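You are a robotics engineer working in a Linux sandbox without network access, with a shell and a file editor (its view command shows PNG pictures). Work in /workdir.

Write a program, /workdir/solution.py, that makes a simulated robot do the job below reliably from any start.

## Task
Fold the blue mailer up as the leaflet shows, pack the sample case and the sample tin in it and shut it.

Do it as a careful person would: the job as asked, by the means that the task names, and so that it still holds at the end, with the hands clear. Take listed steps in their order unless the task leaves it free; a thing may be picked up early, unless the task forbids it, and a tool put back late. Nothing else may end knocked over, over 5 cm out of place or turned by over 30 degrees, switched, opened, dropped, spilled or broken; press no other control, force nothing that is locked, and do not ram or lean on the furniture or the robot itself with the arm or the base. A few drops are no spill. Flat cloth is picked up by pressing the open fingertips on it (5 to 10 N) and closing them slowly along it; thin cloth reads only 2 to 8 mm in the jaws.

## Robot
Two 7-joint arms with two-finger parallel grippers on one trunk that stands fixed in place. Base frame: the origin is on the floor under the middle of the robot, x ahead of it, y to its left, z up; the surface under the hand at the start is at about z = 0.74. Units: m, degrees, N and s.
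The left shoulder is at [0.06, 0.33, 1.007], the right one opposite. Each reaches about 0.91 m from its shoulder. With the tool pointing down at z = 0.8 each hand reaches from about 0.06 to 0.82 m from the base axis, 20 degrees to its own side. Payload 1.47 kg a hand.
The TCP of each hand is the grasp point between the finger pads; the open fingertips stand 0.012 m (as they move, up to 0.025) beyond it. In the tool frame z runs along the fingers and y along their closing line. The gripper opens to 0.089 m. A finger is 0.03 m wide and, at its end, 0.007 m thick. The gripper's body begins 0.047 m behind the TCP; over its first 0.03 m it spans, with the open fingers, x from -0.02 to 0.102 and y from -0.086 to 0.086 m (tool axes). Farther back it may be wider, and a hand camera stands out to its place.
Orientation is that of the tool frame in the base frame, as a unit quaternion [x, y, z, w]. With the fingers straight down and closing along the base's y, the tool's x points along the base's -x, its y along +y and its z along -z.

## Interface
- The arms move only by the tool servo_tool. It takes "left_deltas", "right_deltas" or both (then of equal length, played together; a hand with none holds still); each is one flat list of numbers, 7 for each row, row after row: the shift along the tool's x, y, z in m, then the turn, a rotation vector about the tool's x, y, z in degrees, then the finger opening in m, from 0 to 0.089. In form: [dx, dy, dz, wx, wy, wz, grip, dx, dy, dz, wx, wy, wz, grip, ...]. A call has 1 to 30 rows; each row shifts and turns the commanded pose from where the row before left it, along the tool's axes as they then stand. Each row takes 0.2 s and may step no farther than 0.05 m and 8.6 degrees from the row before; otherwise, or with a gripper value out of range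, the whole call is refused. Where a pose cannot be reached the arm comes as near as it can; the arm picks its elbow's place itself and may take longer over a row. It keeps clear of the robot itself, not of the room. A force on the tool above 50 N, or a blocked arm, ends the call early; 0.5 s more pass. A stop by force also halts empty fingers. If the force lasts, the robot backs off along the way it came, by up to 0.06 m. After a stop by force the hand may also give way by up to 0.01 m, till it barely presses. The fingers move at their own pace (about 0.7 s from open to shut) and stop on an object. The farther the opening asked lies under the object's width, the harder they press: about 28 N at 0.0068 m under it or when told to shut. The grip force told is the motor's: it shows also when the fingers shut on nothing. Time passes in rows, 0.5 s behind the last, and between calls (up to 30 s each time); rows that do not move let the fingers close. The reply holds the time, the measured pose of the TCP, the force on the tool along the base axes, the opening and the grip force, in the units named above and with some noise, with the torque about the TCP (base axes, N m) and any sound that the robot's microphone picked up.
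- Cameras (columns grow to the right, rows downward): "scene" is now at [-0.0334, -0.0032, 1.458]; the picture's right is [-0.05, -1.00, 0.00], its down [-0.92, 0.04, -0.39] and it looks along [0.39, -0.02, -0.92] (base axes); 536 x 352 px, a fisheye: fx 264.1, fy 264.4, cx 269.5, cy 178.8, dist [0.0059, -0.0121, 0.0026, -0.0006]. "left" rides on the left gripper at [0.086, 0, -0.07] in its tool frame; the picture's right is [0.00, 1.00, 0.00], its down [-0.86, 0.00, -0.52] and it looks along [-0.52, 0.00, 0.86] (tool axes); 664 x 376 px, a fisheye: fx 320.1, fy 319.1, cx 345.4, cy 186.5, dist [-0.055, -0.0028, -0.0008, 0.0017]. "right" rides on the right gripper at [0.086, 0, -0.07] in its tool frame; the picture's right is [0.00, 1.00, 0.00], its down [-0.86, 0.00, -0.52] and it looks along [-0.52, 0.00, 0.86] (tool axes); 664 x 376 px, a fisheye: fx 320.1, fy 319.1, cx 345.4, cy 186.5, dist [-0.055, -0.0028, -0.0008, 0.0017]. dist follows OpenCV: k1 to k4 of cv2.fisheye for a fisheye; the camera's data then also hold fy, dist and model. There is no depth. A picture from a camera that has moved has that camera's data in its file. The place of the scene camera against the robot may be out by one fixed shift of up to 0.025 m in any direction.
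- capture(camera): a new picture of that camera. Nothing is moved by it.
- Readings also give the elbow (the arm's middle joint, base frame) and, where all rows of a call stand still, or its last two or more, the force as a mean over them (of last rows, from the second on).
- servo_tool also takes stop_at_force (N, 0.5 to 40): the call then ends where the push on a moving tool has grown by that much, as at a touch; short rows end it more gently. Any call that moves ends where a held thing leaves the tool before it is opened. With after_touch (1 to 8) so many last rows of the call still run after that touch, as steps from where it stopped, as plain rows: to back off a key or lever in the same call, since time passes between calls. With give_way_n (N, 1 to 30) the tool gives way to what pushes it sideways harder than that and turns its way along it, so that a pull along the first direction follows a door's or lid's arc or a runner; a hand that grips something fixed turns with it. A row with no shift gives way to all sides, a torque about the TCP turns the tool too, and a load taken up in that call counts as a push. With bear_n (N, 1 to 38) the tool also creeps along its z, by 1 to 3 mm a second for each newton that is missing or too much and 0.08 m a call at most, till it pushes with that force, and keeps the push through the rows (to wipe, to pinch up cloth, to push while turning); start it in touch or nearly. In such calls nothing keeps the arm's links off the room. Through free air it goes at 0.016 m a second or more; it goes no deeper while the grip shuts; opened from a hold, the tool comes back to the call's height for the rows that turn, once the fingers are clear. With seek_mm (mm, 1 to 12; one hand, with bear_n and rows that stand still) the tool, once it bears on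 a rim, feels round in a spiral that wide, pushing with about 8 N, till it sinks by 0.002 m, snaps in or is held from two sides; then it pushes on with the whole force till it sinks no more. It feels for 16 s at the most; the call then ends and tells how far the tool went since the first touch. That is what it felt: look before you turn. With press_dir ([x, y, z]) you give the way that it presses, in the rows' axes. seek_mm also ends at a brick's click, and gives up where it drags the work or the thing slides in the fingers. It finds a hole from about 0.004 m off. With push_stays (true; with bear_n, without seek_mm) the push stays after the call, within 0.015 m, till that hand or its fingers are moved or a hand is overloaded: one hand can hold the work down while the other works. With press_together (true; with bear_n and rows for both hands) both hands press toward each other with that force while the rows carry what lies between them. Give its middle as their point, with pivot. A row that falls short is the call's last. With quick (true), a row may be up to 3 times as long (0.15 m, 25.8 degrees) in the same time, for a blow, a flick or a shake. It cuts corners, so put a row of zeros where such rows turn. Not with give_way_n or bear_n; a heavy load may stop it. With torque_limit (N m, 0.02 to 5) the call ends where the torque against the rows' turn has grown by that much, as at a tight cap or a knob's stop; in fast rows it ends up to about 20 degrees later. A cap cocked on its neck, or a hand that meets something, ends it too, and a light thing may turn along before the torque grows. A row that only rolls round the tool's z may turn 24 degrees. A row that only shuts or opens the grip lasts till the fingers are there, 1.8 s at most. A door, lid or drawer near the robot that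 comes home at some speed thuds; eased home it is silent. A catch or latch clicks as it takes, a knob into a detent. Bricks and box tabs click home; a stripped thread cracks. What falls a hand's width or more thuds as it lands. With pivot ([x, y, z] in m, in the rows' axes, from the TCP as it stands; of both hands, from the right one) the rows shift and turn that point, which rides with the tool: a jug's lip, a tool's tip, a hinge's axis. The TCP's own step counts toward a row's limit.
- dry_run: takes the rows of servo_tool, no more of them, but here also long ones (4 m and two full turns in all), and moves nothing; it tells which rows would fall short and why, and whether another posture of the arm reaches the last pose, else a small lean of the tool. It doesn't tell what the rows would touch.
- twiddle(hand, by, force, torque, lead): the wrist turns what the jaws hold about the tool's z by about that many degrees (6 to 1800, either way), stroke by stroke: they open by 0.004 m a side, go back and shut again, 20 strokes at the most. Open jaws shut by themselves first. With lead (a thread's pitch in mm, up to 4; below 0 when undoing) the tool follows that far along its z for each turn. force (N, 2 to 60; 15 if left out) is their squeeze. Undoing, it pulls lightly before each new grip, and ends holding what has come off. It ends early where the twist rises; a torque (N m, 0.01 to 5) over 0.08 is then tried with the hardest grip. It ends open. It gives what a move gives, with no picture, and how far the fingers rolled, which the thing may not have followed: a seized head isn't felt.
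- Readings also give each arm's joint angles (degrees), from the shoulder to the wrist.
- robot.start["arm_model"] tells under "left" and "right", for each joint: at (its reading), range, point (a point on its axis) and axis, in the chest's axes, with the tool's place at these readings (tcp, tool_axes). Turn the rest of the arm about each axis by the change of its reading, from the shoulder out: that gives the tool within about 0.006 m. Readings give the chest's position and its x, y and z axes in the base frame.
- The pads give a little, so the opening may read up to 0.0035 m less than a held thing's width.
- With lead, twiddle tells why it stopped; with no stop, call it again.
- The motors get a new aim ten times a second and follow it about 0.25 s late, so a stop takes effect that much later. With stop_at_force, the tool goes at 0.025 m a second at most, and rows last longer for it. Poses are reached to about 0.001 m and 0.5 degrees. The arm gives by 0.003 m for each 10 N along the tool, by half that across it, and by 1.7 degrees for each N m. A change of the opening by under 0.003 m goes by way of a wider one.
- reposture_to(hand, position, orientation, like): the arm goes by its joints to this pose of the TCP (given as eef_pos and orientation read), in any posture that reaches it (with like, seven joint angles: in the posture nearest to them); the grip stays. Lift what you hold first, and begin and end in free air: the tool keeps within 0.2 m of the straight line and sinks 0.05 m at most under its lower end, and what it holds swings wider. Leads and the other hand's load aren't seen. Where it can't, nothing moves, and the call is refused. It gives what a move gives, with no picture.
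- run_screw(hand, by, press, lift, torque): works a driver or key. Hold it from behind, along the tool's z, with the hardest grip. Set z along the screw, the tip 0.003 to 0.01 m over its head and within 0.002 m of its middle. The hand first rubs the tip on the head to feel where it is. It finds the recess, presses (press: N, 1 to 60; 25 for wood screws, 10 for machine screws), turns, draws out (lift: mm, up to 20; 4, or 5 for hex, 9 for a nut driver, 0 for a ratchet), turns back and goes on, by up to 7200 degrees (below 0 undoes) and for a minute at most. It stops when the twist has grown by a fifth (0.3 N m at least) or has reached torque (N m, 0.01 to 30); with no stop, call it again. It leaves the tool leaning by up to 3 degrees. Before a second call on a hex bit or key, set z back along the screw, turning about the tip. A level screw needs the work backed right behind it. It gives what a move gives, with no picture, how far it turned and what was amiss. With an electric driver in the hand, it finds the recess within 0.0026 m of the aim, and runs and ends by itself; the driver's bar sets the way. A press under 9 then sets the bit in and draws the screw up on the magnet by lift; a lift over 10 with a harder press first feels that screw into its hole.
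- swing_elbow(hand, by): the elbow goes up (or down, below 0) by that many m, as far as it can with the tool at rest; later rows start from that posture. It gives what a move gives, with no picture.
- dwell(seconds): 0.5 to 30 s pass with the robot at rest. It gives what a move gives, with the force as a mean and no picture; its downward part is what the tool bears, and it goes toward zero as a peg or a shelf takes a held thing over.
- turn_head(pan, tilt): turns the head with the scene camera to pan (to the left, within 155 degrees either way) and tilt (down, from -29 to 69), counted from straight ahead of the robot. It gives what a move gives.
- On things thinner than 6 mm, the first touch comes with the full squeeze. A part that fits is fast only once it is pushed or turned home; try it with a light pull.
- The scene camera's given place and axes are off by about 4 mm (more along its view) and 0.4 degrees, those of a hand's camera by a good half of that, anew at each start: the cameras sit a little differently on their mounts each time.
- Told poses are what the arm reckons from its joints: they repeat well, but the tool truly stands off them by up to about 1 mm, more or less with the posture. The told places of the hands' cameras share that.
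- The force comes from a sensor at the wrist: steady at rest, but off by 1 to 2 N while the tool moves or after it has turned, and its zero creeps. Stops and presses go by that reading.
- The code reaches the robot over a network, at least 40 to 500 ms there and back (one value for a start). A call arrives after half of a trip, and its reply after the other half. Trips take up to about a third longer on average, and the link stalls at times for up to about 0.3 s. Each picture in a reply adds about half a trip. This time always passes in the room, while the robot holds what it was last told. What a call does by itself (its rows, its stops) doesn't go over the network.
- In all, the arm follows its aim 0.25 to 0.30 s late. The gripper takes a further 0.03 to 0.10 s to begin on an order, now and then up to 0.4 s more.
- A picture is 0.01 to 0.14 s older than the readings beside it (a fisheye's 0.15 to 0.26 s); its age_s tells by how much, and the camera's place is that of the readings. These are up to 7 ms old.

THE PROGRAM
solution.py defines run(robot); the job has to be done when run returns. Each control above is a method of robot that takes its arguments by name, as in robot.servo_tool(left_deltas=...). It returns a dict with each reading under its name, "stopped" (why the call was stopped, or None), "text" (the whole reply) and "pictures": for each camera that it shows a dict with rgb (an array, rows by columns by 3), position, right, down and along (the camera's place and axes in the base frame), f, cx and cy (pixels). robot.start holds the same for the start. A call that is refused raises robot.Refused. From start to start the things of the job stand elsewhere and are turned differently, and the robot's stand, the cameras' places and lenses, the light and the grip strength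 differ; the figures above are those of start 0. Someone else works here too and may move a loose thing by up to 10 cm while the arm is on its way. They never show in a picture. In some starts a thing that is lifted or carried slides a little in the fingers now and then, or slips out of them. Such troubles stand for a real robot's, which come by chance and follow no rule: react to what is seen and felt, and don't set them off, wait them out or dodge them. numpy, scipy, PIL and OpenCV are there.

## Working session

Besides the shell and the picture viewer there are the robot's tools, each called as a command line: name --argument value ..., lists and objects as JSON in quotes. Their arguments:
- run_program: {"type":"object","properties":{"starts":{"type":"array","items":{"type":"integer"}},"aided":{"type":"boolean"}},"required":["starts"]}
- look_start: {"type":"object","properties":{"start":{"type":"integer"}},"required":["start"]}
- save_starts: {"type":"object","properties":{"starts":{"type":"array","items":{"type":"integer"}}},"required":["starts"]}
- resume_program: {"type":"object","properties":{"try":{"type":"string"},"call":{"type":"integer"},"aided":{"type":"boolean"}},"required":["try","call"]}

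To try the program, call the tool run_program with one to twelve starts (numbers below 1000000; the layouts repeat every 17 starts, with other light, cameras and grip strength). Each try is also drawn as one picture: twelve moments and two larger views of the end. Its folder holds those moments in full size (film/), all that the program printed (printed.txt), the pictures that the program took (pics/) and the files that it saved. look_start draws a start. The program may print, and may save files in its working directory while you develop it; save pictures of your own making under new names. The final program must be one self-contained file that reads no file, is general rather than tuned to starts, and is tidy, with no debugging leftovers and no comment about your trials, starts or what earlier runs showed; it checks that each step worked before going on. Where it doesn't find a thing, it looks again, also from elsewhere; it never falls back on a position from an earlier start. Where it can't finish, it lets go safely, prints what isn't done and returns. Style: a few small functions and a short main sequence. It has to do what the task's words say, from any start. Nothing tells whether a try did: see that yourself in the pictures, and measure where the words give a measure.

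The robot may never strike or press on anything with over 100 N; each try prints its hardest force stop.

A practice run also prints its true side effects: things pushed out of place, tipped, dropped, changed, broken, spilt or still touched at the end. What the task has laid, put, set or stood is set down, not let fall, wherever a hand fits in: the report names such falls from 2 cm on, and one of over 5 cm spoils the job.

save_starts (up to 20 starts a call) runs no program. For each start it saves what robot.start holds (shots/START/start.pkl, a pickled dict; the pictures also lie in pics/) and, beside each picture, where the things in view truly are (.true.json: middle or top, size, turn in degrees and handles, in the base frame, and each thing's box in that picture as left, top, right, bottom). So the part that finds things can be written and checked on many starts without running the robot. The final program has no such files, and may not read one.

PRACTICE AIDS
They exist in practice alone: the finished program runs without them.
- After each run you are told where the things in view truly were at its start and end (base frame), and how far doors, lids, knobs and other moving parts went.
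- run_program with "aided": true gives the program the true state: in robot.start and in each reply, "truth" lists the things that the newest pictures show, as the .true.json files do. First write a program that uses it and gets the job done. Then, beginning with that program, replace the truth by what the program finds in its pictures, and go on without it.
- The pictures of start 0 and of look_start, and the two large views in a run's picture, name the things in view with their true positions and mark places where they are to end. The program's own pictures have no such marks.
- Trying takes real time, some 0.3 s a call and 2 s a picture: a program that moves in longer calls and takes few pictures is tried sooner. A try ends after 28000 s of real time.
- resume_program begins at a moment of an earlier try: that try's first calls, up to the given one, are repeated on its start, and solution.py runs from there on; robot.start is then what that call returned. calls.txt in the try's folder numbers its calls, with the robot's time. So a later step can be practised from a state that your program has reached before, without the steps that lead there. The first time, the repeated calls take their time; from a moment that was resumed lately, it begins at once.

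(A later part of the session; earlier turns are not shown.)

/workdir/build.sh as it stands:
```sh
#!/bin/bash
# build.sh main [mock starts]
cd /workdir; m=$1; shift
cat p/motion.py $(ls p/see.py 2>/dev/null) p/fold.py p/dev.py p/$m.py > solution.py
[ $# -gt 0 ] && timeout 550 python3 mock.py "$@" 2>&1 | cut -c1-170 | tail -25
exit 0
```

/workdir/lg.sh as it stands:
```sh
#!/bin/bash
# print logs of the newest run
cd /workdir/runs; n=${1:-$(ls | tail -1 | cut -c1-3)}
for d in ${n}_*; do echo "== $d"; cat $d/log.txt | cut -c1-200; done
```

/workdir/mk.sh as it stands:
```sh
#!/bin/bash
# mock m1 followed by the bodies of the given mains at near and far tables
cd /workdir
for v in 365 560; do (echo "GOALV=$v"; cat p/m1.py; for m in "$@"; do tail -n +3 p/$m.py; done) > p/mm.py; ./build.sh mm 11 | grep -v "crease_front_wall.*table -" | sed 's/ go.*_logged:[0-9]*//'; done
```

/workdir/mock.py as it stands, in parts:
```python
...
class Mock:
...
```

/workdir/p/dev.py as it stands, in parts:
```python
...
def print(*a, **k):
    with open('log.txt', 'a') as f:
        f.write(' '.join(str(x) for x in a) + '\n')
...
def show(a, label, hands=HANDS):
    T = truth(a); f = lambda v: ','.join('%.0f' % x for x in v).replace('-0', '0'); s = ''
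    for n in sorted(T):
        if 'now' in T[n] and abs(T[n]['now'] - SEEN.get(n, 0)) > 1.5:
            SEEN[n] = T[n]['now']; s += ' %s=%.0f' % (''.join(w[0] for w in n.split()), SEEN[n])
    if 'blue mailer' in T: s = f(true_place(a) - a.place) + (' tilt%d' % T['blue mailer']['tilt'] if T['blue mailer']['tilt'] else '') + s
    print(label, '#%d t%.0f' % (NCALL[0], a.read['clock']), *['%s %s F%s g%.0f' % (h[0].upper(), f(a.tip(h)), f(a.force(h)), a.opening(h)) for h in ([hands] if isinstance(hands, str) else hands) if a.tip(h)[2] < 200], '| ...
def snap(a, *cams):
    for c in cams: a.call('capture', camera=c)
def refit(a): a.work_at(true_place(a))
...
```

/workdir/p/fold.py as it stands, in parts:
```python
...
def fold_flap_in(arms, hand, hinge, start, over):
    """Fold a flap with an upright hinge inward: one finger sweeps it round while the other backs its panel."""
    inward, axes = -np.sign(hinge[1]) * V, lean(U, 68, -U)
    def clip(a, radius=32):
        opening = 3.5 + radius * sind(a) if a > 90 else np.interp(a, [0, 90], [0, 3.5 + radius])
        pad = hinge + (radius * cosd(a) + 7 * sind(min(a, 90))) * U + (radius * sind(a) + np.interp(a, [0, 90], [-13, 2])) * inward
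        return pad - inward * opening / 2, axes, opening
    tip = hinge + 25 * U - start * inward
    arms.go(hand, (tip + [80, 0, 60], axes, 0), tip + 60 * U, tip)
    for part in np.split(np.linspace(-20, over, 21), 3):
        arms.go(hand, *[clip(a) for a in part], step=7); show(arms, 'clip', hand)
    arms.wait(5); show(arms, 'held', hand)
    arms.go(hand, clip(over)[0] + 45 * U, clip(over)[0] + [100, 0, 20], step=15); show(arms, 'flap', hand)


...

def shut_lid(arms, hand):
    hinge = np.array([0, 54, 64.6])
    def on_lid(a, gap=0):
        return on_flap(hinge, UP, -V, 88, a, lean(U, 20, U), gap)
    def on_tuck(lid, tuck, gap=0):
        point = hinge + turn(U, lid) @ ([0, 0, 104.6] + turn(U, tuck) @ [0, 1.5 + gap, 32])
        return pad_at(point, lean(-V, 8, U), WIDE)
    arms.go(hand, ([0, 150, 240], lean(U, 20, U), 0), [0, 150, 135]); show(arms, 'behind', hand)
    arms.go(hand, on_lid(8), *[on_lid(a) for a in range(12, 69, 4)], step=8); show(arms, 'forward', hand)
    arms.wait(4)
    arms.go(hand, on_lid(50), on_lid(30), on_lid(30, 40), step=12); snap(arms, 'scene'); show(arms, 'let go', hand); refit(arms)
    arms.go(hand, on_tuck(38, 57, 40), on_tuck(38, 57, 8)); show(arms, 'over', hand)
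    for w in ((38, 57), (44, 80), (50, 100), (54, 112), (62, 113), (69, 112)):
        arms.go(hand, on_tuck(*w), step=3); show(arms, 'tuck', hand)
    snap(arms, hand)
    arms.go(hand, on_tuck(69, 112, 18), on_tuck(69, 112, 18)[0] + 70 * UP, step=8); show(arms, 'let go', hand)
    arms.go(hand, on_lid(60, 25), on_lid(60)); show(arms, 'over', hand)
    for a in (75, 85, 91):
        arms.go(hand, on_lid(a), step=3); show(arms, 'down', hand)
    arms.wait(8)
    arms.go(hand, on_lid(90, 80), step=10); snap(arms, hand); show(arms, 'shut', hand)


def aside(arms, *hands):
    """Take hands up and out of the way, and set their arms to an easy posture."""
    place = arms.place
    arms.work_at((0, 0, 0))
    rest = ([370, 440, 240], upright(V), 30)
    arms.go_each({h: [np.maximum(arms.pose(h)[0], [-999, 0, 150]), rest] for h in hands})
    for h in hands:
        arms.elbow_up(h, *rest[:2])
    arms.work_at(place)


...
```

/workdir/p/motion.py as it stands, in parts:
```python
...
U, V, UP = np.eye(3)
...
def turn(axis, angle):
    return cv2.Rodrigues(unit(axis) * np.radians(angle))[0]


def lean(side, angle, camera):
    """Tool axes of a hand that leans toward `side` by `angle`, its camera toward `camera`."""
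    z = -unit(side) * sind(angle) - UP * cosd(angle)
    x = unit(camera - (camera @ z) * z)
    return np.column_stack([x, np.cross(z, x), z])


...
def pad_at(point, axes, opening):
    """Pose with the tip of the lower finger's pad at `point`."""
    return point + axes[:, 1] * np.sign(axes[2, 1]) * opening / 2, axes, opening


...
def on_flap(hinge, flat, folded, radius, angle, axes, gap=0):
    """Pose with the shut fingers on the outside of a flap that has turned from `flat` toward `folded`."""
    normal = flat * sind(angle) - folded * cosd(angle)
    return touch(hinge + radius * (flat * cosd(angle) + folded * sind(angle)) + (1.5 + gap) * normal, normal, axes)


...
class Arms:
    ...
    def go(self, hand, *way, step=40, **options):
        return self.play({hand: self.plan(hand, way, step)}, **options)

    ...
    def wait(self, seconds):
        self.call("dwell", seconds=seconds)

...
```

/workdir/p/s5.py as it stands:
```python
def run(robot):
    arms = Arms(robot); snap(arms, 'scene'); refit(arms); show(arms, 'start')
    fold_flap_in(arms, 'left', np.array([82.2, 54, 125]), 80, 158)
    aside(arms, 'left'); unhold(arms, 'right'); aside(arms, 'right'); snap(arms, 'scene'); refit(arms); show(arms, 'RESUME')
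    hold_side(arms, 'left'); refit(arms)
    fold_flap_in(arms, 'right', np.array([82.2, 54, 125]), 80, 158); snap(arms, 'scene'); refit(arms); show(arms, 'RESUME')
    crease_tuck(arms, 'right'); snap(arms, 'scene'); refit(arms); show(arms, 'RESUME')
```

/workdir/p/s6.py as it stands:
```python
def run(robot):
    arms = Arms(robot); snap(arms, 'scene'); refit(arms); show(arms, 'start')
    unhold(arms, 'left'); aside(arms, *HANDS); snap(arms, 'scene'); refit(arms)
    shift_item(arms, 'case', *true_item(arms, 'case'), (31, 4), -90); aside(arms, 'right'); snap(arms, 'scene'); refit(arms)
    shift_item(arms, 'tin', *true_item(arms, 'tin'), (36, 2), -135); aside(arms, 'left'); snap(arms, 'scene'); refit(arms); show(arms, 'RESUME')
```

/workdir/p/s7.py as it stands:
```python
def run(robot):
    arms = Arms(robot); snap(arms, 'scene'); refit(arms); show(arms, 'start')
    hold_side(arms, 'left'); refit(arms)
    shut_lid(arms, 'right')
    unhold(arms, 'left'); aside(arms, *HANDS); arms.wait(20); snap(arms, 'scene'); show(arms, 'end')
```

```bash
cd /workdir && cat tools.py mont.py && cat mock.py && ls runs && ./lg.sh 029 && ./lg.sh 028 | tail -60
```

```text
import json,numpy as np,cv2
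from PIL import Image
def load(f):
    c=json.load(open(f.replace('.png','.json')))
    c={k:(np.array(v) if isinstance(v,list) else v) for k,v in c.items()}
    c['rgb']=np.array(Image.open(f).convert('RGB'))
    return c
def project(c,P):
    d=np.asarray(P,float)-c['position']
    x,y,z=d@c['right'],d@c['down'],d@c['along']
    r=np.hypot(x,y)+1e-12; t=np.arctan2(r,z); k=c['dist']
    td=t*(1+k[0]*t**2+k[1]*t**4+k[2]*t**6+k[3]*t**8)
    return np.stack([c['cx']+c['f']*td*x/r,c['cy']+c['fy']*td*y/r],-1)
def ray(c,px):
    px=np.asarray(px,float)
    x=(px[...,0]-c['cx'])/c['f'];y=(px[...,1]-c['cy'])/c['fy']
    td=np.hypot(x,y)+1e-12;t=td.copy();k=c['dist']
    for _ in range(20): t=td/(1+k[0]*t**2+k[1]*t**4+k[2]*t**6+k[3]*t**8)
    s=np.sin(t)/td
    return (x*s)[...,None]*c['right']+(y*s)[...,None]*c['down']+np.cos(t)[...,None]*c['along']
def ortho(c,o,yaw,z,ur,vr,res):
    a=np.radians(yaw);eu=np.array([np.cos(a),np.sin(a),0]);ev=np.array([-np.sin(a),np.cos(a),0])
    u=np.arange(ur[0],ur[1],res);v=np.arange(vr[1],vr[0],-res)
    U,V=np.meshgrid(u,v)
    P=np.array([o[0],o[1],z])+U[...,None]*eu+V[...,None]*ev
    m=project(c,P).astype(np.float32)
    return cv2.remap(c['rgb'],m[...,0],m[...,1],cv2.INTER_CUBIC)
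def grid(im,ur,vr,res,st=0.02):
    im=im.copy();ov=im.copy()
    for u in np.arange(np.ceil(ur[0]/st)*st,ur[1],st):
        x=int(round((u-ur[0])/res));cv2.line(ov,(x,0),(x,im.shape[0]),(255,255,255),1)
    for v in np.arange(np.ceil(vr[0]/st)*st,vr[1],st):
        y=int(round((vr[1]-v)/res));cv2.line(ov,(0,y),(im.shape[1],y),(255,255,255),1)
    im=cv2.addWeighted(im,.75,ov,.25,0)
    for u in np.arange(np.ceil(ur[0]/st)*st,ur[1],st):
        cv2.putText(im,'%d'%round(u*1000),(int((u-ur[0])/res)+1,12),0,.4,(255,255,0))
    for v in np.arange(np.ceil(vr[0]/st)*st,vr[1],st):
        cv2.putText(im,'%d'%round(v*1000),(1,int((vr[1]-v)/res)-1),0,.4,(255,255,0))
    return im
import sys,glob
from PIL import Image, ImageDraw
# usage: mont.py out cols scale rot files...
out,cols,scale,rot=sys.argv[1],int(sys.argv[2]),float(sys.argv[3]),int(sys.argv[4])
fs=sys.argv[5:]
ims=[]
for f in fs:
    i=Image.open(f).convert('RGB')
    if rot and 'scene' not in f: i=i.rotate(rot)
    i=i.resize((int(i.width*scale),int(i.height*scale)),Image.LANCZOS)
    ImageDraw.Draw(i).text((3,3),f.split('/')[-1],fill=(255,255,0))
    ims.append(i)
W=max(i.width for i in ims);H=max(i.height for i in ims)
m=Image.new('RGB',(W*cols,H*((len(ims)+cols-1)//cols)))
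for k,i in enumerate(ims): m.paste(i,((k%cols)*W,(k//cols)*H))
m.save(out)
"""kinematic stand-in: checks that a script runs, row limits and reach"""
import sys,pickle,json,glob,os,runpy,numpy as np,kin
from scipy.spatial.transform import Rotation as Rot
from scipy.spatial import cKDTree
def boxpts(x,y,z,st=8):
    g=[np.linspace(a,b,max(2,int(abs(b-a)/st)+2)) for a,b in(x,y,z)]
    P=np.stack(np.meshgrid(*g),-1).reshape(-1,3)
    return P[np.any([(P[:,i]==g[i][0])|(P[:,i]==g[i][-1]) for i in range(3)],0)]
def hand_pts(g):
    """tool frame mm; returns (tip points, other points)"""
    g*=1000;t=np.sqrt(55**2-(g/2-9)**2)-30;A=[];B=[]
    for s in(-1,1):
        A+=[boxpts((-15,15),(s*g/2,s*(g/2+6.5)),(t-10,t))]
        B+=[boxpts((-15,15),(s*g/2,s*(g/2+13)),(t-38,t-10)),boxpts((-13,13),(s*(g/2+5),s*(g/2+25)),(t-60,t-50)),boxpts((-7,7),(s*(g/2+10),s*(51+g*.39)),(t-72-g*.1,t-58-g*.2))]
    B+=[boxpts((-28,28),(-52,52),(-90,-44)),boxpts((-35,35),(-47,47),(-150,-90)),boxpts((-57,-30),(-17,17),(-118,-80)),boxpts((78,107),(-15,15),(-98,-66)),boxpts((35,80),(-6,6),(-115,-95))]
    return np.vstack(A),np.vstack(B)
def arm_pts(h,q,g):
    P,T,pts,ax=kin.fk(h,q,True);A,B=hand_pts(g)
    W=[P+A@T.T/1000,P+B@T.T/1000];r=[np.zeros(len(A)+len(B))]
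    top=pts[6]-T[:,2]*.097
    for a,b,rad in((pts[6],top,.04),(top,pts[5],.042),(pts[5]-ax[5]*.04,pts[5]+ax[5]*.04,.042),(pts[5],pts[3],.05)):
        W.append(np.linspace(a,b,12));r.append(np.full(12,rad))
    return np.vstack(W),np.concatenate(r),len(A)
def clearance(q,g):
    (a,ra,na),(b,rb,nb)=[arm_pts(h,q[h],g[h]) for h in('left','right')]
    d=cKDTree(a[ra==0]).query(b)[0]-rb;e=np.linalg.norm(a[ra>0][:,None]-b,axis=2)-ra[ra>0][:,None]-rb
    return min(d.min(),e.min())*1000,min((a[na:,2]-ra[na:]).min(),(b[nb:,2]-rb[nb:]).min())*1000-740
class Mock:
    class Refused(Exception): pass
    def __init__(s,n):
        s.start=pickle.load(open(f'/workdir/shots/{n}/start.pkl','rb'))
        T={}
        for f in glob.glob(f'/workdir/shots/{n}/pics/*.true.json'):
            for t in json.load(open(f))['things']:
                if 'now' in t: t['now']=30
                T[t['name']]=t
        s.start['truth']=list(T.values()); s.st=dict(s.start); s.n=0
        s.q={h:np.array(s.st[h+'_joint angles'],float) for h in('left','right')}
    def put(s,h,p,R,q0=None):
        q=s.q[h] if q0 is None else np.array(q0); lo,hi=np.array(kin.AM[h]['range']).T
        for _ in range(8):
            P,T,pts,ax=kin.fk(h,q,True)
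            e=np.r_[p-P,0.3*Rot.from_matrix(R@T.T).as_rotvec()]
            if np.linalg.norm(e)<3e-4: break
            J=np.vstack([np.cross(ax,P-pts).T,0.3*ax.T])
            W=np.ones(7)
            for _ in range(2):
                dq=W*(J.T@np.linalg.solve((J*W)@J.T+1e-4*np.eye(6),e))
                W=np.clip(np.where(dq>0,hi-q,q-lo)/3,1e-3,1)**2
            q=np.clip(q+np.degrees(dq)*min(1,.2/np.abs(dq).max()),lo,hi)
        s.q[h]=q; s.margin=min(s.margin,np.minimum(hi-q,q-lo).min()); s.err=max(s.err,np.linalg.norm(e))
        s.st[h+'_eef_pos']=p.tolist();s.st[h+'_orientation']=Rot.from_matrix(R).as_quat().tolist();s.st[h+'_joint angles']=q.round(1).tolist()
    def rep(s,dt):
        s.n+=1;s.st['clock']+=dt;s.st['text']='taken';return dict(s.st)
    def servo_tool(s,left_deltas=None,right_deltas=None,**kw):
        json.dumps(kw)
        D={h:np.reshape(d,(-1,7)) for h,d in(('left',left_deltas),('right',right_deltas)) if d is not None}
        n=len(list(D.values())[0]);assert n<=30;s.margin=99;s.err=0;cl=[]
        E0=[np.array(s.st[h+'_eef_pos']) for h in D]
        for i in range(n):
            for h in D:
                r=D[h][i];p=np.array(s.st[h+'_eef_pos']);R=Rot.from_quat(s.st[h+'_orientation']).as_matrix()
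                assert np.linalg.norm(r[:3])<=.05 and (np.linalg.norm(r[3:6])<=8.6 or np.linalg.norm(r[:5])<1e-6) and 0<=r[6]<=.089,r
                s.put(h,p+R@r[:3],R@Rot.from_rotvec(r[3:6],degrees=True).as_matrix());s.st[h+'_opening']=r[6]
            if i%2==0 or i==n-1: cl.append(clearance(s.q,{h:s.st[h+'_opening'] for h in s.q}))
        E1=[np.array(s.st[h+'_eef_pos']) for h in D]
        if len(D)==2 and max(e[2] for e in E0+E1)<.7645 and s.st['left_opening']==0:
            p0=sum(E0)/2;p1=sum(E1)/2;dR=Rot.from_rotvec([0,0,np.angle(complex(*(E1[0]-E1[1])[:2])/complex(*(E0[0]-E0[1])[:2]))])
            for t in s.st['truth']:
                if 'mailer' in t['name']:
                    for k in('centre','pivot'):
                        if k in t: t[k]=[*(dR.apply(t[k]-p0)+p1)[:2],t[k][2]]
                    if 'yaw' in t: t['yaw']+=dR.as_rotvec(degrees=True)[2]
        cl=np.min(cl,0)
        if s.err>2e-3 or cl[0]<14 or cl[1]<-1 or s.margin<12:
            import traceback
            w=[f'{f.name}:{f.lineno}' for f in traceback.extract_stack() if 'solution' in f.filename][:-1]
            print('MOCK call',s.n+1,' '.join(w),'short',round(s.err*1000),'hands %.0f table %.0f'%tuple(cl),*[(h,s.q[h].round().astype(int).tolist()) for h in D if s.err>2e-3 or s.margin<12])
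        return s.rep(.2*n+.7)
    def reposture_to(s,hand,position,orientation,like=None):
        s.margin=99;s.err=0;s.put(hand,np.array(position),Rot.from_quat(orientation).as_matrix(),like)
        if s.err>2e-3: print('MOCK posture',s.n+1,hand,'short',round(s.err,3),s.q[hand].round())
        return s.rep(4)
    def capture(s,camera): return s.rep(.2)
    def turn_head(s,pan,tilt): return s.rep(1)
    def dwell(s,seconds): return s.rep(seconds)
if __name__=='__main__':
    os.makedirs('/tmp/mock',exist_ok=True);os.chdir('/tmp/mock')
    for n in sys.argv[1:]:
        if os.path.exists('log.txt'): os.remove('log.txt')
        m=Mock(n);runpy.run_path('/workdir/solution.py')['run'](m);print('mock ok',n,m.n,'calls',round(m.st['clock']),'s')
002_start0
003_start0
004_start0
005_start0
005_start17
006_start0
006_start17
007_start0
007_start8
008_start8
009_start11
009_start8
010_start11
010_start8
011_start11
011_start8
012_start11
012_start8
013_start10
013_start7
014_start10
014_start7
015_start11
015_start8
016_start11
016_start8
017_start11
018_start11
019_start11
020_start11
021_start11
022_start11
023_start11
024_start11
025_start11
026_start11
027_start11
028_start11
029_start11
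== 029_start11
start #1 t576 L 105,2,60 F1,0,15 g0 | 0,0,0 bw=85 fw=88 lbe=89 lfe=90 liw=86 llw=86 low=90 lwt=93 l=-31 rlw=85 rwt=92 tf=57
grasp #9 t590 R 476,-110,5 F1,0,-1 g45 | 0,0,0 rbe=89 rfe=90 riw=87 row=90
   ! stopped in row 11 (right hand): the force on the tool changed by as much as was asked; the commanded pose now lies on the row's line, as far along as 
down #13 t603 R 32,7,6 F0,0,1 g45 | 1,0,0
put #14 t606 R 31,4,145 F0,0,0 g51 | 4,-1,0
grasp #20 t619 L 469,-99,5 F0,0,-1 g51 | 0,0,0
   ! stopped in row 10 (left hand): the force on the tool changed by as much as was asked; the commanded pose now lies on the row's line, as far along as t
down #24 t631 L 36,2,5 F0,0,0 g51 | 0,0,0
put #25 t634 L 36,2,144 F0,0,0 g58 | 0,0,0
RESUME #28 t640 | 0,0,0
hold side #35 t650 L 101,0,61 F1,-2,18 g0 | 0,0,0
behind #36 t654 R 1,149,136 F0,0,2 g0 | 0,0,0 l=-37 tf=75
forward #37 t660 R -1,-25,109 F-1,0,6 g0 | -7,-70,-21 bw=91 l=21 tf=64
let go #40 t668 R 0,52,166 F0,0,0 g0 | -8,-70,-21 l=5
over #41 t670 R -1,0,160 F0,0,0 g89 | 0,0,0
tuck #42 t671 R 0,0,151 F0,0,0 g89 | 0,0,0
tuck #43 t674 R 0,-2,129 F0,0,0 g89 | 0,0,0 l=9
tuck #44 t676 R 0,0,111 F-1,-1,2 g89 | 0,0,0 tf=81
tuck #45 t677 R 0,4,105 F1,-2,8 g89 | 1,0,0 l=11 tf=86
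   JOINTS 46 right [ 35.  14.  10. 122. -17.  41. 167.]
tuck #46 t679 R -1,5,101 F5,0,20 g89 | 0,1,0 tilt9 l=25 tf=83
   JOINTS 47 right [ 36.  14.   9. 122. -19.  40. 170.]
tuck #47 t680 R -2,6,98 F10,1,32 g89 | 0,1,0 tilt11 l=29
let go #49 t683 R 0,-19,146 F0,0,0 g89 | -3,-16,0 l=7 tf=64
over #50 t686 R -3,-12,136 F-1,2,22 g56 | -7,-46,6 l=-2 tf=72
down #51 t688 R -2,-20,120 F5,3,30 g60 | -7,-46,6 l=2 tf=86
   ! stopped in row 6 (right hand): the force on the tool passed its limit at 50 N (the readings are from after the stop); the commanded pose is now the me
== 028_start11
start #1 t454 L 88,-1,90 F0,0,0 g30 R 101,1,61 F1,-3,19 g0 | 0,0,0 bw=88 fw=88 lfe=90 liw=104 low=90 l=-35 rbe=90 rfe=90 riw=87 rlw=18 row=90 rwt=93
hold side #11 t470 R 102,0,61 F1,-1,18 g0 | 0,0,0
   > heard click, click
pressed #19 t479 L 87,10,70 F1,-2,26 g0 R 102,0,61 F1,0,16 g0 | 0,0,0 liw=86
pressed #20 t483 L 87,10,70 F0,-2,26 g0 R 102,0,61 F1,0,16 g0 | 0,0,0
side #24 t488 R 102,0,61 F2,-1,17 g0 | 0,0,0 lwt=93
clip #26 t497 L 114,49,125 F1,1,0 g13 | -1,-3,2 tilt1 llw=34 l=-3 rlw=8
clip #27 t500 L 87,37,124 F2,1,0 g36 | -1,-4,3 tilt2 llw=87 l=1 rlw=5
clip #28 t502 L 62,47,124 F3,0,1 g16 | 0,-4,3 tilt4 llw=147 l=-3 rlw=10
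held #29 t507 L 62,47,124 F3,1,1 g16 | -1,-4,3 tilt4
flap #30 t509 L 159,47,145 F0,0,-1 g15 | -3,-9,5 tilt2 llw=86 l=-10 rlw=12
RESUME #36 t522 | 0,0,0
hold side #43 t532 L 102,2,61 F1,-2,18 g0 | 0,0,0
clip #45 t540 R 114,52,125 F1,2,0 g13 | 0,0,0 tilt1 l=3 rlw=32
clip #46 t543 R 87,39,125 F3,1,0 g35 | 0,0,0 tilt3 l=11 rlw=81
clip #47 t545 R 61,49,126 F3,1,1 g16 | 0,0,0 tilt3 l=1 rlw=146
held #48 t551 R 61,49,126 F3,1,1 g16 | 0,1,0 tilt3
flap #49 t553 R 160,48,145 F1,0,0 g16 | 2,-2,-2 l=-2 rlw=85
RESUME #50 t553 L 104,2,60 F0,1,15 g0 R 156,56,145 F1,0,0 g16 | 0,0,0
over tuck #52 t562 R 15,70,173 F0,0,0 g87 | 0,0,0
gripped #53 t564 R 15,70,174 F1,0,0 g5 | 0,0,0 l=-6 tf=2
bent #54 t569 R 15,152,109 F1,3,6 g6 | 0,0,0 bw=85 l=-60 tf=112
eased #56 t575 R 15,121,150 F1,0,0 g5 | 0,-1,-1 l=-31 tf=57
tuck #57 t576 | 0,-1,-1
RESUME #58 t576 L 104,1,60 F1,0,15 g0 | 0,0,0
```

```bash
cd /workdir && ls runs/029*/ runs/029*/pics runs/029*/film && ls shots/0 shots/0/pics && cat shots/0/pics/*scene*.true.json | head -c 2500; cat shots/0/pics/000_scene.json
```

```text
runs/029_start11/:
calls.txt
film
film.png
log.txt
pics
printed.txt
solution.py

runs/029_start11/film:
00_452s.png
01_477s.png
02_507s.png
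03_537s.png
04_569s.png
05_577s.png
06_577s.png
07_585s.png
08_613s.png
09_640s.png
10_668s.png
11_690s.png

runs/029_start11/pics:
262_scene.json
262_scene.png
263_scene.json
263_scene.png
268_scene.json
268_scene.png
279_scene.json
279_scene.png
290_scene.json
290_scene.png
302_scene.json
302_scene.png
310_right.json
310_right.png
shots/0:
pics
start.pkl

shots/0/pics:
000_left.json
000_left.png
000_left.true.json
000_right.json
000_right.png
000_right.true.json
000_scene.json
000_scene.png
000_scene.true.json
{"time_s": 0.0, "things": [{"name": "blue mailer", "centre": [0.565, -0.143, 0.741], "size": [0.186, 0.108, 0.003], "yaw": -103.0, "tilt": 0, "foot_top_z": [0.74, 0.743], "box": [277, 83, 334, 116]}, {"name": "sample case", "centre": [0.688, -0.37, 0.749], "size": [0.07, 0.045, 0.018], "yaw": -36.0, "tilt": 0, "foot_top_z": [0.74, 0.758], "box": [349, 66, 367, 83]}, {"name": "blue mailer inside", "top": [0.569, -0.144, 0.743], "size": [0.142, 0.081], "yaw": -103.0}, {"name": "sample tin", "centre": [0.654, 0.193, 0.749], "size": [0.052, 0.052, 0.018], "yaw": 126.0, "tilt": 0, "foot_top_z": [0.74, 0.758], "box": [203, 77, 218, 91]}, {"name": "blue mailer right inner wall", "centre": [0.522, -0.332, 0.741], "handles": [[0.517, -0.355, 0.741]], "moves": "turns", "axis": [-0.98, 0.22, 0.0], "pivot": [0.529, -0.302, 0.741], "now": 0.0, "shut_open": [90.0, 0.0], "box": [349, 95, 369, 121]}, {"name": "blue mailer right wall top", "centre": [0.53, -0.299, 0.741], "moves": "turns", "axis": [-0.98, 0.22, 0.0], "pivot": [0.531, -0.296, 0.741], "now": 0.0, "shut_open": [90.0, 0.0], "box": [348, 95, 352, 118]}, {"name": "blue mailer right outer wall", "centre": [0.537, -0.265, 0.741], "moves": "turns", "axis": [-0.98, 0.22, 0.0], "pivot": [0.544, -0.234, 0.741], "now": -0.0,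 "shut_open": [90.0, 0.0], "box": [330, 92, 351, 119]}, {"name": "blue mailer right back ear", "centre": [0.622, -0.273, 0.741], "handles": [[0.614, -0.289, 0.741]], "moves": "turns", "axis": [-0.98, 0.22, 0.0], "pivot": [0.629, -0.25, 0.741], "now": 0.0, "shut_open": [90.0, 0.0], "box": [331, 79, 346, 94]}, {"name": "blue mailer right lid wing", "centre": [0.707, -0.283, 0.741], "handles": [[0.712, -0.308, 0.741]], "moves": "turns", "axis": [-0.98, 0.22, 0.0], "pivot": [0.711, -0.26, 0.741], "now": 0.0, "shut_open": [90.0, 0.0], "box": [329, 63, 345, 80]}, {"name": "blue mailer right front ear", "centre": [0.458, -0.235, 0.741], "handles": [[0.458, -0.254, 0.741]], "moves": "turns", "axis": [-0.98, 0.22, 0.0], "pivot": [0.461, -0.212, 0.741], "now": -0.0, "shut_open": [90.0, 0.0], "box": [329, 116, 345, 131]}, {"name": "blue mailer back wall", "centre": [0.649, -0.162, 0.741], "moves": "turns", "axis": [-0.22, -0.98, 0.0], "pivot": [0.618, -0.155, 0.741], "now": -0.0, "shut_open": [90.0, 0.0], "box": [282, 72, 333, 92]}, {"name": "blue mailer lid", "centre": [0.73, -0.181, 0.741], "moves": "turns", "axis": [-0.22, -0.98, 0.0], "pivot": [0.679, -0.169, 0.741], "now": -0.0, "shut_open": [90.0, 0.0], {"position": [-0.0334, -0.0032, 1.458], "right": [-0.0473, -0.9989, 0.0], "down": [-0.9186, 0.0435, -0.3929], "along": [0.3924, -0.0186, -0.9196], "f": 264.1, "cx": 269.5, "cy": 178.8, "fy": 264.4, "dist": [0.0059, -0.0121, 0.0026, -0.0006], "model": "fisheye", "age_s": 0.223}
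```

```bash
cd /workdir && python3 -c "
from PIL import Image
for f in ['film/09_640s.png','film/10_668s.png','pics/302_scene.png','pics/310_right.png']:
    print(Image.open('runs/029_start11/'+f).size)
" && python3 mont.py v/a.png 2 1.2 0 runs/029_start11/film/09_640s.png runs/029_start11/film/10_668s.png runs/029_start11/pics/290_scene.png runs/029_start11/pics/310_right.png
```

```text
(640, 400)
(640, 400)
(536, 352)
(664, 376)
```

View /workdir/v/a.png

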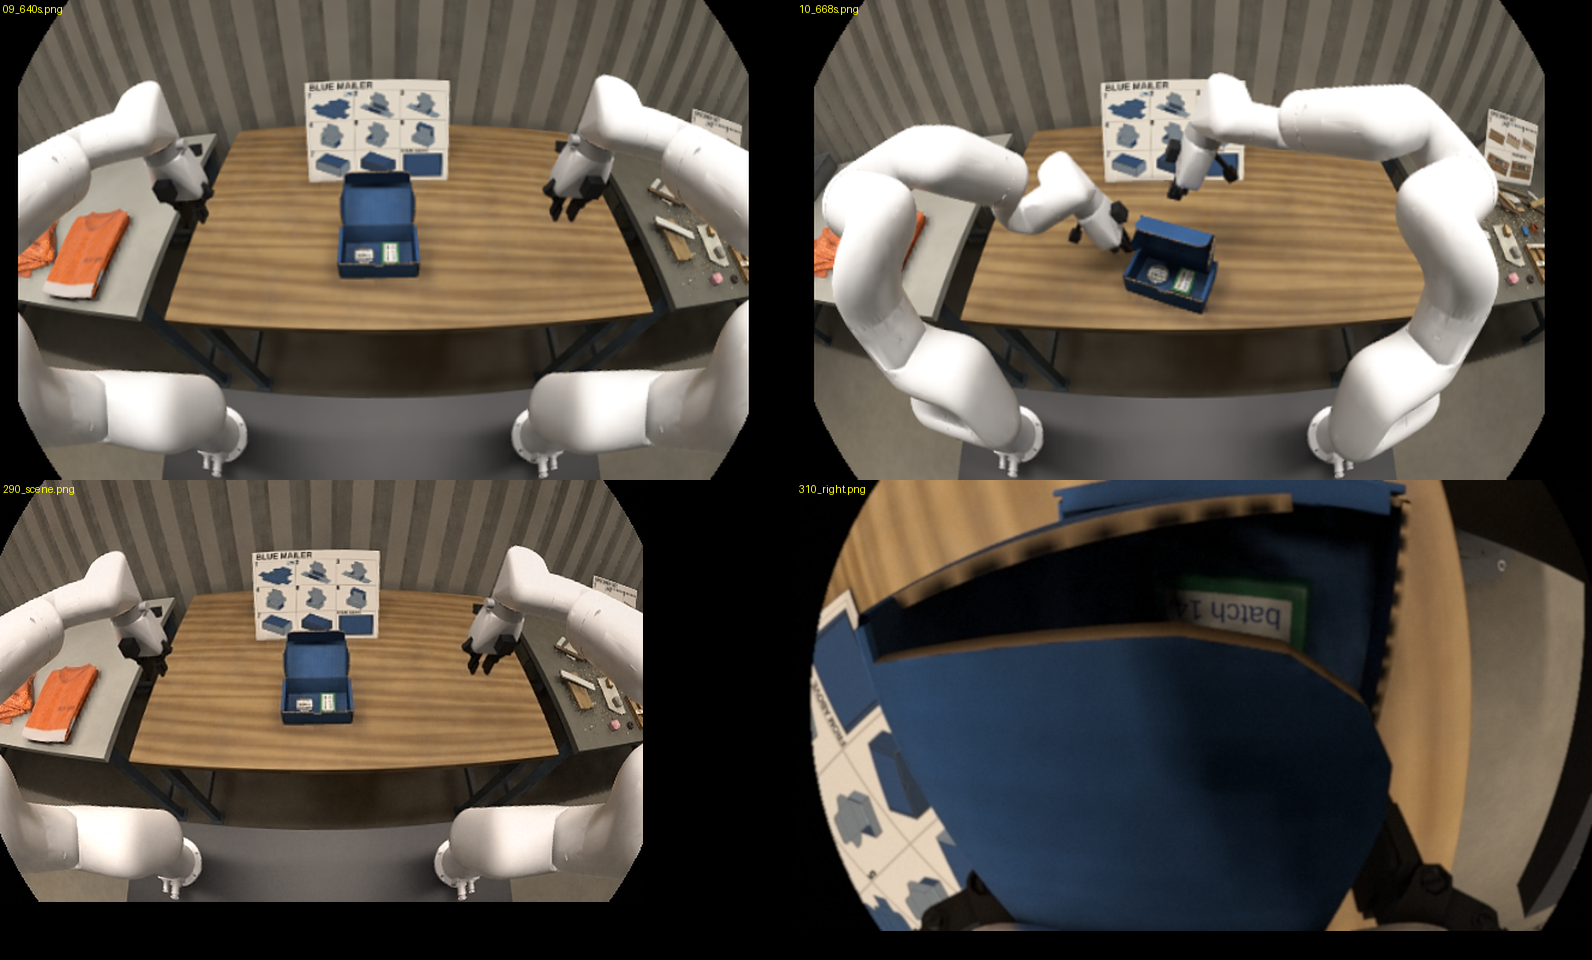

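```bash
cd /workdir && python3 - <<'E'
s=open('p/fold.py').read()
a=s.index('def shut_lid'); b=s.index('def aside')
s=s[:a]+'''def shut_lid(arms, hand):
    hinge = np.array([0, 54, 64.6])
    def on_lid(a, gap=0):
        return on_flap(hinge, UP, -V, 88, a, lean(U, 20, U), gap)
    def clasp(lid, tuck, opening, gap=0):
        point = hinge + turn(U, lid) @ ([0, 0, 104.6] + turn(U, tuck) @ [0, 1.5 + gap, 32])
        return pad_at(point, lean(-V, 10, U), opening)
    def push(lid, tilt, opening, gap=0):
        axes = lean(V, tilt, U)
        return hinge + turn(U, lid) @ [0, 3 + gap, 48] + axes[:, 1] * opening / 2, axes, opening
    arms.go(hand, ([0, 168, 240], lean(U, 20, U), 0), [0, 168, 142]); show(arms, 'behind', hand)
    arms.go(hand, on_lid(8), *[on_lid(a) for a in range(12, 33, 4)], step=8); show(arms, 'forward', hand)
    arms.go(hand, *[on_lid(a) for a in range(36, 69, 4)], step=8); show(arms, 'forward', hand)
    arms.wait(4)
    arms.go(hand, on_lid(50), on_lid(30), on_lid(30, 40), step=12); snap(arms, 'scene'); show(arms, 'let go', hand); refit(arms)
    arms.go(hand, clasp(38, 57, 55, 40), clasp(38, 57, 55, 8)); show(arms, 'over', hand)
    for w in ((38, 57, 55), (44, 80, 50), (50, 100, 49), (54, 112, 49), (62, 113, 56), (68, 112, 64)):
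        arms.go(hand, clasp(*w), step=3); show(arms, 'tuck', hand)
    snap(arms, hand)
    for w in ((69, -7, 76), (72, 5, 80), (82, 12, 80), (92, 12, 80)):
        arms.go(hand, push(*w), step=3); show(arms, 'down', hand)
    arms.wait(15); show(arms, 'held', hand)
    arms.go(hand, push(92, 12, 80, 20), step=3); show(arms, 'let go', hand)
    arms.go(hand, push(92, 12, 80, 90)); snap(arms, hand); show(arms, 'shut', hand)


'''+s[b:]
s=s.replace('''    arms.go(hand, clip(over)[0] + 45 * U, clip(over)[0] + [100, 0, 20], step=15); show(arms, 'flap', hand)''','''    arms.go(hand, *[clip(a) for a in range(150, 79, -10)], clip(80)[0] + [60, 0, 20], step=15); show(arms, 'flap', hand)''')
open('p/fold.py','w').write(s)
E
sed -i 's/80, 158/80, 169/' p/s5.py
(cat p/s5.py; tail -n +3 p/s6.py; tail -n +3 p/s7.py) > p/s567.py; ./mk.sh s2 s3 s4 s567; ./build.sh s567
python3 - <<'E'
exec(open('/workdir/p/motion.py').read())
print(lean(V,12,U), lean(-V,10,U))
E
```

```text
MOCK call 143 run:531 lift_side:328 short 0 hands 115 table -14
MOCK call 144 run:531 lift_side:329 short 0 hands 98 table -14
MOCK call 145 run:531 lift_side:330 short 0 hands 110 table -14
MOCK call 146 run:531 lift_side:331 short 0 hands 142 table -14
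MOCK call 147 run:531 lift_side:332 short 0 hands 38 table -14
MOCK call 149 run:531 lift_side:334 short 0 hands 57 table -14
MOCK call 150 run:532 roll_side:341 short 0 hands 196 table -14
MOCK call 151 run:532 roll_side:342 short 0 hands 166 table -14
MOCK call 152 run:532 roll_side:343 short 0 hands 15 table -14
MOCK call 153 run:532 roll_side:344 short 0 hands 24 table -14
MOCK call 155 run:532 roll_side:346 short 0 hands 37 table -14
MOCK call 156 run:532 roll_side:348 short 0 hands 46 table -14
MOCK call 157 run:532 roll_side:349 press:217 short 0 hands 51 table -14
MOCK call 158 run:532 roll_side:349 press:217 short 0 hands 51 table -14
MOCK call 159 run:532 roll_side:349 press:217 short 0 hands 51 table -14
MOCK call 160 run:532 roll_side:349 press:217 short 0 hands 49 table -14
MOCK call 161 run:532 roll_side:349 press:217 short 0 hands 48 table -14
MOCK call 162 run:532 roll_side:349 press:217 short 0 hands 47 table -14
MOCK call 163 run:532 roll_side:349 press:217 short 0 hands 47 table -14
MOCK call 165 run:532 roll_side:350 short 0 hands 51 table -14
MOCK call 166 run:533 aside:403 short 0 hands 56 table -14
MOCK call 168 run:533 unhold:254 short 0 hands 326 table -9
MOCK call 229 run:540 crease_tuck:366 short 0 hands 63 table 38 ('right', [71, 42, -49, 110, -33, -1, 165])
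MOCK call 231 run:540 crease_tuck:368 short 0 hands 63 table 38 ('right', [38, 28, -9, 94, -9, 41, 127])
mock ok 11 294 calls 788 s
MOCK call 161 run:532 roll_side:349 press:217 short 0 hands 48 table -14
MOCK call 162 run:532 roll_side:349 press:217 short 0 hands 47 table -14
MOCK call 163 run:532 roll_side:349 press:217 short 0 hands 47 table -14
MOCK call 165 run:532 roll_side:350 short 0 hands 51 table -14
MOCK call 166 run:533 aside:403 short 0 hands 56 table -14
MOCK call 168 run:533 unhold:254 short 0 hands 332 table -9
MOCK call 267 run:545 shut_lid:382 short 17 hands 147 table 38 ('right', [19, 76, 16, 11, 3, 87, 111])
MOCK call 268 run:545 shut_lid:383 short 95 hands 76 table 38 ('right', [25, 80, 8, -3, 10, 106, 117])
MOCK call 269 run:545 shut_lid:384 short 128 hands 54 table 38 ('right', [26, 83, -4, -3, 22, 107, 118])
MOCK call 271 run:545 shut_lid:386 short 123 hands 56 table 38 ('right', [21, 78, -21, -3, 40, 105, 116])
MOCK call 273 run:545 shut_lid:387 short 105 hands 44 table 38 ('right', [34, 76, -44, -3, 38, 112, 125])
MOCK call 274 run:545 shut_lid:389 short 106 hands 40 table 38 ('right', [34, 76, -51, -3, 45, 111, 125])
MOCK call 275 run:545 shut_lid:389 short 114 hands 30 table 38 ('right', [34, 77, -70, -3, 64, 110, 126])
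MOCK call 276 run:545 shut_lid:389 short 116 hands 23 table 38 ('right', [34, 78, -83, -3, 77, 109, 126])
MOCK call 277 run:545 shut_lid:389 short 116 hands 18 table 38 ('right', [33, 79, -88, -3, 83, 108, 126])
MOCK call 278 run:545 shut_lid:389 short 117 hands 11 table 38 ('right', [33, 80, -93, -3, 87, 106, 126])
MOCK call 279 run:545 shut_lid:389 short 117 hands 7 table 38 ('right', [33, 81, -96, -3, 90, 105, 126])
MOCK call 281 run:545 shut_lid:392 short 117 hands 7 table 38 ('right', [33, 81, -98, -3, 94, 108, 126])
MOCK call 282 run:545 shut_lid:392 short 105 hands 11 table 38 ('right', [30, 80, -95, -3, 98, 114, 123])
MOCK call 283 run:545 shut_lid:392 short 73 hands 15 table 38 ('right', [28, 81, -93, -3, 100, 117, 123])
MOCK call 284 run:545 shut_lid:392 short 64 hands 13 table 38 ('right', [28, 82, -93, -3, 100, 116, 123])
MOCK call 286 run:545 shut_lid:394 short 64 hands 15 table 38 ('right', [28, 80, -93, -3, 100, 118, 123])
MOCK call 287 run:545 shut_lid:395 short 58 hands 47 table 38 ('right', [28, 73, -92, -3, 100, 123, 124])
MOCK call 290 run:546 aside:403 short 193 hands 12 table 153 ('left', [-5, -18, -1, 129, 0, 69, -6]) ('right', [-10, 57, -96, -3, 97, 144
mock ok 11 294 calls 789 s
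[[ 1.          0.         -0.        ]
 [ 0.         -0.9781476  -0.20791169]
 [ 0.          0.20791169 -0.9781476 ]] [[ 1.          0.          0.        ]
 [ 0.         -0.98480775  0.17364818]
 [ 0.         -0.17364818 -0.98480775]]
```

```bash
cd /workdir && python3 - <<'E'
s=open('mock.py').read()
s=s.replace("m=Mock(n);runpy.run_path('/workdir/solution.py')['run'](m)","m=Mock(n);G=runpy.run_path('/workdir/solution.py');G['Arms'].press=lambda *a,**k:True;G['run'](m)")
open('mock.py','w').write(s)
s=open('p/fold.py').read()
s=s.replace("([0, 168, 240], lean(U, 20, U), 0), [0, 168, 142]","([50, 165, 240], lean(U, 20, U), 0), [50, 165, 142]")
open('p/fold.py','w').write(s)
E
./mk.sh s2 s3 s4 s567; ./build.sh s567
```

```text
MOCK call 3 run:509 home:440 short 0 hands 462 table 303 ('left', [-20, -22, 8, 125, 3, 77, 166]) ('right', [-5, -22, -5, 124
MOCK call 35 run:518 crease_front_wall:304 short 0 hands 18 table 16 ('right', [13, -56, -10, 178, 26, 57, -7])
MOCK call 37 run:519 aside:403 short 0 hands 190 table 137 ('left', [-43, -22, 32, 129, 12, 70, -17]) ('right', [3, -18, -8, 129, -3, 69,
MOCK call 62 run:524 fold_flap_in:315 short 0 hands 143 table 10 ('right', [-9, 27, 7, 138, 81, 66, -163])
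MOCK call 82 run:527 fold_flap_in:315 short 0 hands 137 table 10 ('left', [10, 28, -11, 138, 85, 74, -164])
MOCK call 83 run:527 fold_flap_in:317 short 0 hands 119 table 10 ('left', [9, 33, -11, 127, 83, 76, -159])
MOCK call 121 run:532 roll_side:343 short 0 hands 10 table 16
MOCK call 172 run:540 crease_tuck:366 short 0 hands 54 table 68 ('right', [71, 42, -49, 110, -33, -1, 165])
MOCK call 174 run:540 crease_tuck:368 short 0 hands 54 table 68 ('right', [38, 28, -9, 94, -9, 41, 127])
mock ok 11 231 calls 719 s
MOCK call 3 run:509 home:440 short 0 hands 462 table 303 ('left', [-20, -22, 8, 125, 3, 77, 166]) ('right', [-5, -22, -5, 124
MOCK call 33 run:518 crease_front_wall:301 short 0 hands 18 table 16 ('right', [61, 27, -30, 129, -24, 6, 149])
MOCK call 35 run:518 crease_front_wall:304 short 0 hands 18 table 16 ('right', [91, -62, -84, 141, -43, 51, 38])
MOCK call 121 run:532 roll_side:343 short 0 hands 10 table 16
MOCK call 204 run:545 shut_lid:382 short 4 hands 174 table 68 ('right', [12, 53, 9, 52, 12, 70, 103])
mock ok 11 231 calls 719 s
```

resume_program --try "028_start11" --call 179 --aided true

```text
start 11: the program ran to its end; ended at 740 s after 100 calls; force stops 0; side effects: none; picture: runs/030_start11/film.png
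truly, at the start (base frame, m): blue mailer middle [0.451, -0.105, 0.741], turned -95.0 degrees; sample case middle [0.595, -0.343, 0.749], turned 97.0 degrees; blue mailer inside top [0.455, -0.105, 0.743], turned -95.0 degrees; sample tin middle [0.409, 0.274, 0.749], turned -132.0 degrees; blue mailer left inner wall middle [0.467, 0.088, 0.741], turned to 0.0 degrees (shut 90.0, open 0.0); blue mailer left wall top middle [0.464, 0.054, 0.741], turned to 0.0 degrees (shut 90.0, open 0.0); blue mailer left outer wall middle [0.461, 0.02, 0.741], turned to -0.0 degrees (shut 90.0, open 0.0); blue mailer right outer wall middle [0.441, -0.23, 0.741], turned to -0.0 degrees (shut 90.0, open 0.0); blue mailer right front ear middle [0.358, -0.211, 0.741], turned to -0.0 degrees (shut 90.0, open 0.0); blue mailer left front ear middle [0.377, 0.015, 0.741], turned to -0.0 degrees (shut 90.0, open 0.0); blue mailer right wall top middle [0.438, -0.264, 0.741], turned to 0.0 degrees (shut 90.0, open 0.0); blue mailer right inner wall middle [0.435, -0.298, 0.741], turned to 0.0 degrees (shut 90.0, open 0.0); blue mailer left back ear middle [0.544, 0.001, 0.741], turned to 0.0 degrees (shut 90.0, open 0.0); blue mailer right back ear middle [0.526, -0.225, 0.741], turned to 0.0 degrees (shut 90.0, open 0.0); blue mailer front wall middle [0.366, -0.098, 0.741], turned to 0.0 degrees (shut 90.0, open 0.0); blue mailer back wall middle [0.537, -0.112, 0.741], turned to -0.0 degrees (shut 90.0, open 0.0)
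truly, at the end (base frame, m): blue mailer middle [0.513, 0.003, 0.741], turned -89.0 degrees; blue mailer inside top [0.517, 0.003, 0.743], turned -89.0 degrees; sample tin middle [0.517, 0.04, 0.752], turned 92.0 degrees; blue mailer left wall top middle [0.512, 0.093, 0.804], turned to 92.9 degrees (shut 90.0, open 0.0); blue mailer right wall top middle [0.515, -0.087, 0.804], turned to 92.1 degrees (shut 90.0, open 0.0); blue mailer left outer wall middle [0.512, 0.097, 0.773], turned to 89.6 degrees (shut 90.0, open 0.0); blue mailer right front ear middle [0.484, -0.087, 0.772], turned to 89.5 degrees (shut 90.0, open 0.0); blue mailer left lid wing middle [0.512, 0.083, 0.782], turned to 95.1 degrees (shut 90.0, open 0.0); blue mailer left inner wall middle [0.512, 0.09, 0.773], turned to 86.5 degrees (shut 90.0, open 0.0); blue mailer right outer wall middle [0.515, -0.09, 0.773], turned to 89.6 degrees (shut 90.0, open 0.0); blue mailer left back ear middle [0.542, 0.094, 0.771], turned to 89.5 degrees (shut 90.0, open 0.0); blue mailer right lid wing middle [0.515, -0.077, 0.782], turned to 95.1 degrees (shut 90.0, open 0.0); blue mailer right inner wall middle [0.515, -0.083, 0.773], turned to 87.3 degrees (shut 90.0, open 0.0); blue mailer right back ear middle [0.545, -0.086, 0.771], turned to 89.5 degrees (shut 90.0, open 0.0); blue mailer lid middle [0.514, 0.003, 0.805], turned to 88.5 degrees (shut 90.0, open 0.0); blue mailer tuck flap middle [0.462, 0.002, 0.777], turned to 91.0 degrees (shut 90.0, open 0.0)
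truly, parts that move: blue mailer left inner wall turns from 90 (shut) to 0 (open) degrees: 0 at the start, 0 to 104.1 on the way, 86.5 at the end; blue mailer left wall top turns from 90 (shut) to 0 (open) degrees: 0 at the start, 0 to 94.1 on the way, 92.9 at the end; blue mailer left outer wall turns from 90 (shut) to 0 (open) degrees: -0 at the start, -0 to 90.4 on the way, 89.6 at the end; blue mailer right outer wall turns from 90 (shut) to 0 (open) degrees: -0 at the start, -0 to 90.4 on the way, 89.6 at the end; blue mailer right front ear turns from 90 (shut) to 0 (open) degrees: -0 at the start, -0 to 90 on the way, 89.5 at the end; blue mailer left front ear turns from 90 (shut) to 0 (open) degrees: -0 at the start, -0 to 90 on the way, 89.5 at the end; blue mailer right wall top turns from 90 (shut) to 0 (open) degrees: 0 at the start, 0 to 92.7 on the way, 92.1 at the end; blue mailer right inner wall turns from 90 (shut) to 0 (open) degrees: 0 at the start, 0 to 87.3 on the way, 87.3 at the end
```

```bash
cd /workdir && ./lg.sh && ls runs/030*/pics && python3 mont.py v/a.png 2 1.0 0 $(ls runs/030*/pics/*.png | tail -4)
```

```text
== 030_start11
start #1 t489 R 102,0,61 F1,0,16 g0 | 0,0,0 bw=88 fw=88 liw=86 lwt=93 l=-35 rbe=90 rfe=90 riw=87 rlw=18 row=90 rwt=93
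clip #3 t497 L 113,48,125 F2,1,1 g14 | -1,-4,3 tilt1 lbe=90 llw=33 low=90 l=-2 rlw=8
clip #4 t500 L 83,37,125 F3,1,1 g35 | -1,-5,3 tilt2 llw=95 l=1 rlw=6
clip #5 t502 L 60,50,125 F4,0,1 g8 | -1,-5,3 tilt4 llw=167 l=-3 rlw=10
held #6 t508 L 59,50,125 F1,0,0 g10 | -1,-4,3 tilt3 llw=164
flap #7 t511 L 154,37,145 F0,0,0 g32 | -2,-6,4 llw=95 l=-10 rlw=12
RESUME #13 t522 | 0,0,0 lfe=90
hold side #20 t532 L 103,2,61 F0,-2,18 g0 | 0,0,0 tilt1
clip #22 t541 R 113,50,125 F1,2,0 g14 | 0,0,0 tilt1 l=3 rlw=34
clip #23 t543 R 83,39,126 F3,1,0 g34 | 0,0,0 tilt3 l=9 rlw=87
   ! stopped in row 7 (right hand): the held thing left the tool; the commanded pose is now the measured one
clip #26 t548 R 59,52,126 F3,1,1 g10 | 0,0,0 tilt4 l=1 rlw=161
held #27 t553 R 58,51,125 F3,1,1 g10 | -1,0,0 tilt3
flap #28 t556 R 155,38,144 F1,0,0 g31 | -1,-2,-2 l=-1 rlw=95
RESUME #29 t556 L 105,2,60 F0,0,0 g0 R 155,44,144 F1,0,0 g31 | 0,0,0
over tuck #31 t566 R 14,69,175 F1,0,0 g89 | 1,0,0
gripped #32 t569 R 15,69,174 F1,0,0 g7 | 1,1,0 l=-4
   JOINTS 33 right [ 73.  41. -50. 112. -39.  -1. 171.]
bent #33 t574 R 16,150,107 F1,1,4 g3 | 1,0,0 tilt1 l=-65 tf=116
eased #35 t580 R 15,120,150 F0,0,0 g3 | 2,-1,0 l=-39 tf=60
tuck #36 t581 | 2,-1,0 l=-37
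RESUME #37 t581 L 106,2,60 F0,0,0 g0 | 0,0,0
grasp #45 t595 R 477,-107,5 F0,0,-1 g45 | 0,0,0
   ! stopped in row 12 (right hand): the force on the tool changed by as much as was asked; the commanded pose now lies on the row's line, as far along as 
down #49 t608 R 29,3,6 F0,0,0 g45 | 0,0,0
put #50 t611 R 30,2,145 F0,0,0 g51 | 2,0,0
grasp #56 t624 L 466,-104,5 F0,0,0 g51 | 0,0,0
   ! stopped in row 12 (left hand): the force on the tool changed by as much as was asked; the commanded pose now lies on the row's line, as far along as t
down #60 t636 L 36,3,4 F0,0,0 g51 | 0,0,0
put #61 t639 L 37,3,143 F0,0,0 g58 | 0,0,0
RESUME #64 t645 | 0,0,0
hold side #72 t656 L 103,0,61 F0,0,18 g0 | 0,0,0
behind #73 t660 R 50,165,142 F0,0,0 g0 | 0,0,0
forward #74 t665 R 1,15,150 F4,-3,9 g0 | 0,0,0 bw=91 l=28 tf=66
forward #75 t667 R -1,-25,106 F0,1,1 g0 | 0,0,0 l=66
let go #78 t674 R -1,53,166 F0,0,0 g0 | 0,0,0 l=38
over #79 t676 R -1,-17,159 F0,0,-1 g55 | 0,0,0
tuck #80 t678 R -1,-16,150 F0,0,0 g55 | 0,0,0
tuck #81 t680 R -1,-23,127 F0,-1,1 g50 | 0,0,0 l=43 tf=79
tuck #82 t682 R -1,-20,109 F0,-2,1 g50 | 0,0,0 l=48 tf=98
tuck #83 t684 R -1,-18,100 F0,-3,2 g50 | 0,0,0 l=52 tf=108
tuck #84 t686 R -1,-17,86 F1,-3,2 g57 | 0,0,0 l=61 tf=110
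tuck #85 t688 R -1,-15,77 F0,-3,1 g64 | 0,1,0 l=66
down #87 t690 R -1,-28,80 F0,0,0 g76 | 0,1,0 tf=104
down #88 t691 R -1,-30,87 F1,1,2 g81 | 0,1,0
down #89 t692 R 0,-32,84 F1,1,3 g81 | 0,1,0 l=77 tf=100
down #90 t693 R -1,-32,76 F1,1,3 g81 | 0,1,0 l=86 tf=93
held #91 t709 R -1,-33,75 F1,0,2 g80 | 0,1,0 l=88 tf=91
let go #92 t711 R -1,-34,95 F0,0,0 g80 | 0,1,0
shut #94 t712 R -1,-37,164 F0,0,-1 g80 | 0,1,0
end #100 t740 | 0,0,0
225_scene.json
225_scene.png
226_scene.json
226_scene.png
239_scene.json
239_scene.png
256_scene.json
256_scene.png
264_scene.json
264_scene.png
269_scene.json
269_scene.png
280_scene.json
280_scene.png
291_scene.json
291_scene.png
305_scene.json
305_scene.png
313_right.json
313_right.png
322_right.json
322_right.png
328_scene.json
328_scene.png
```

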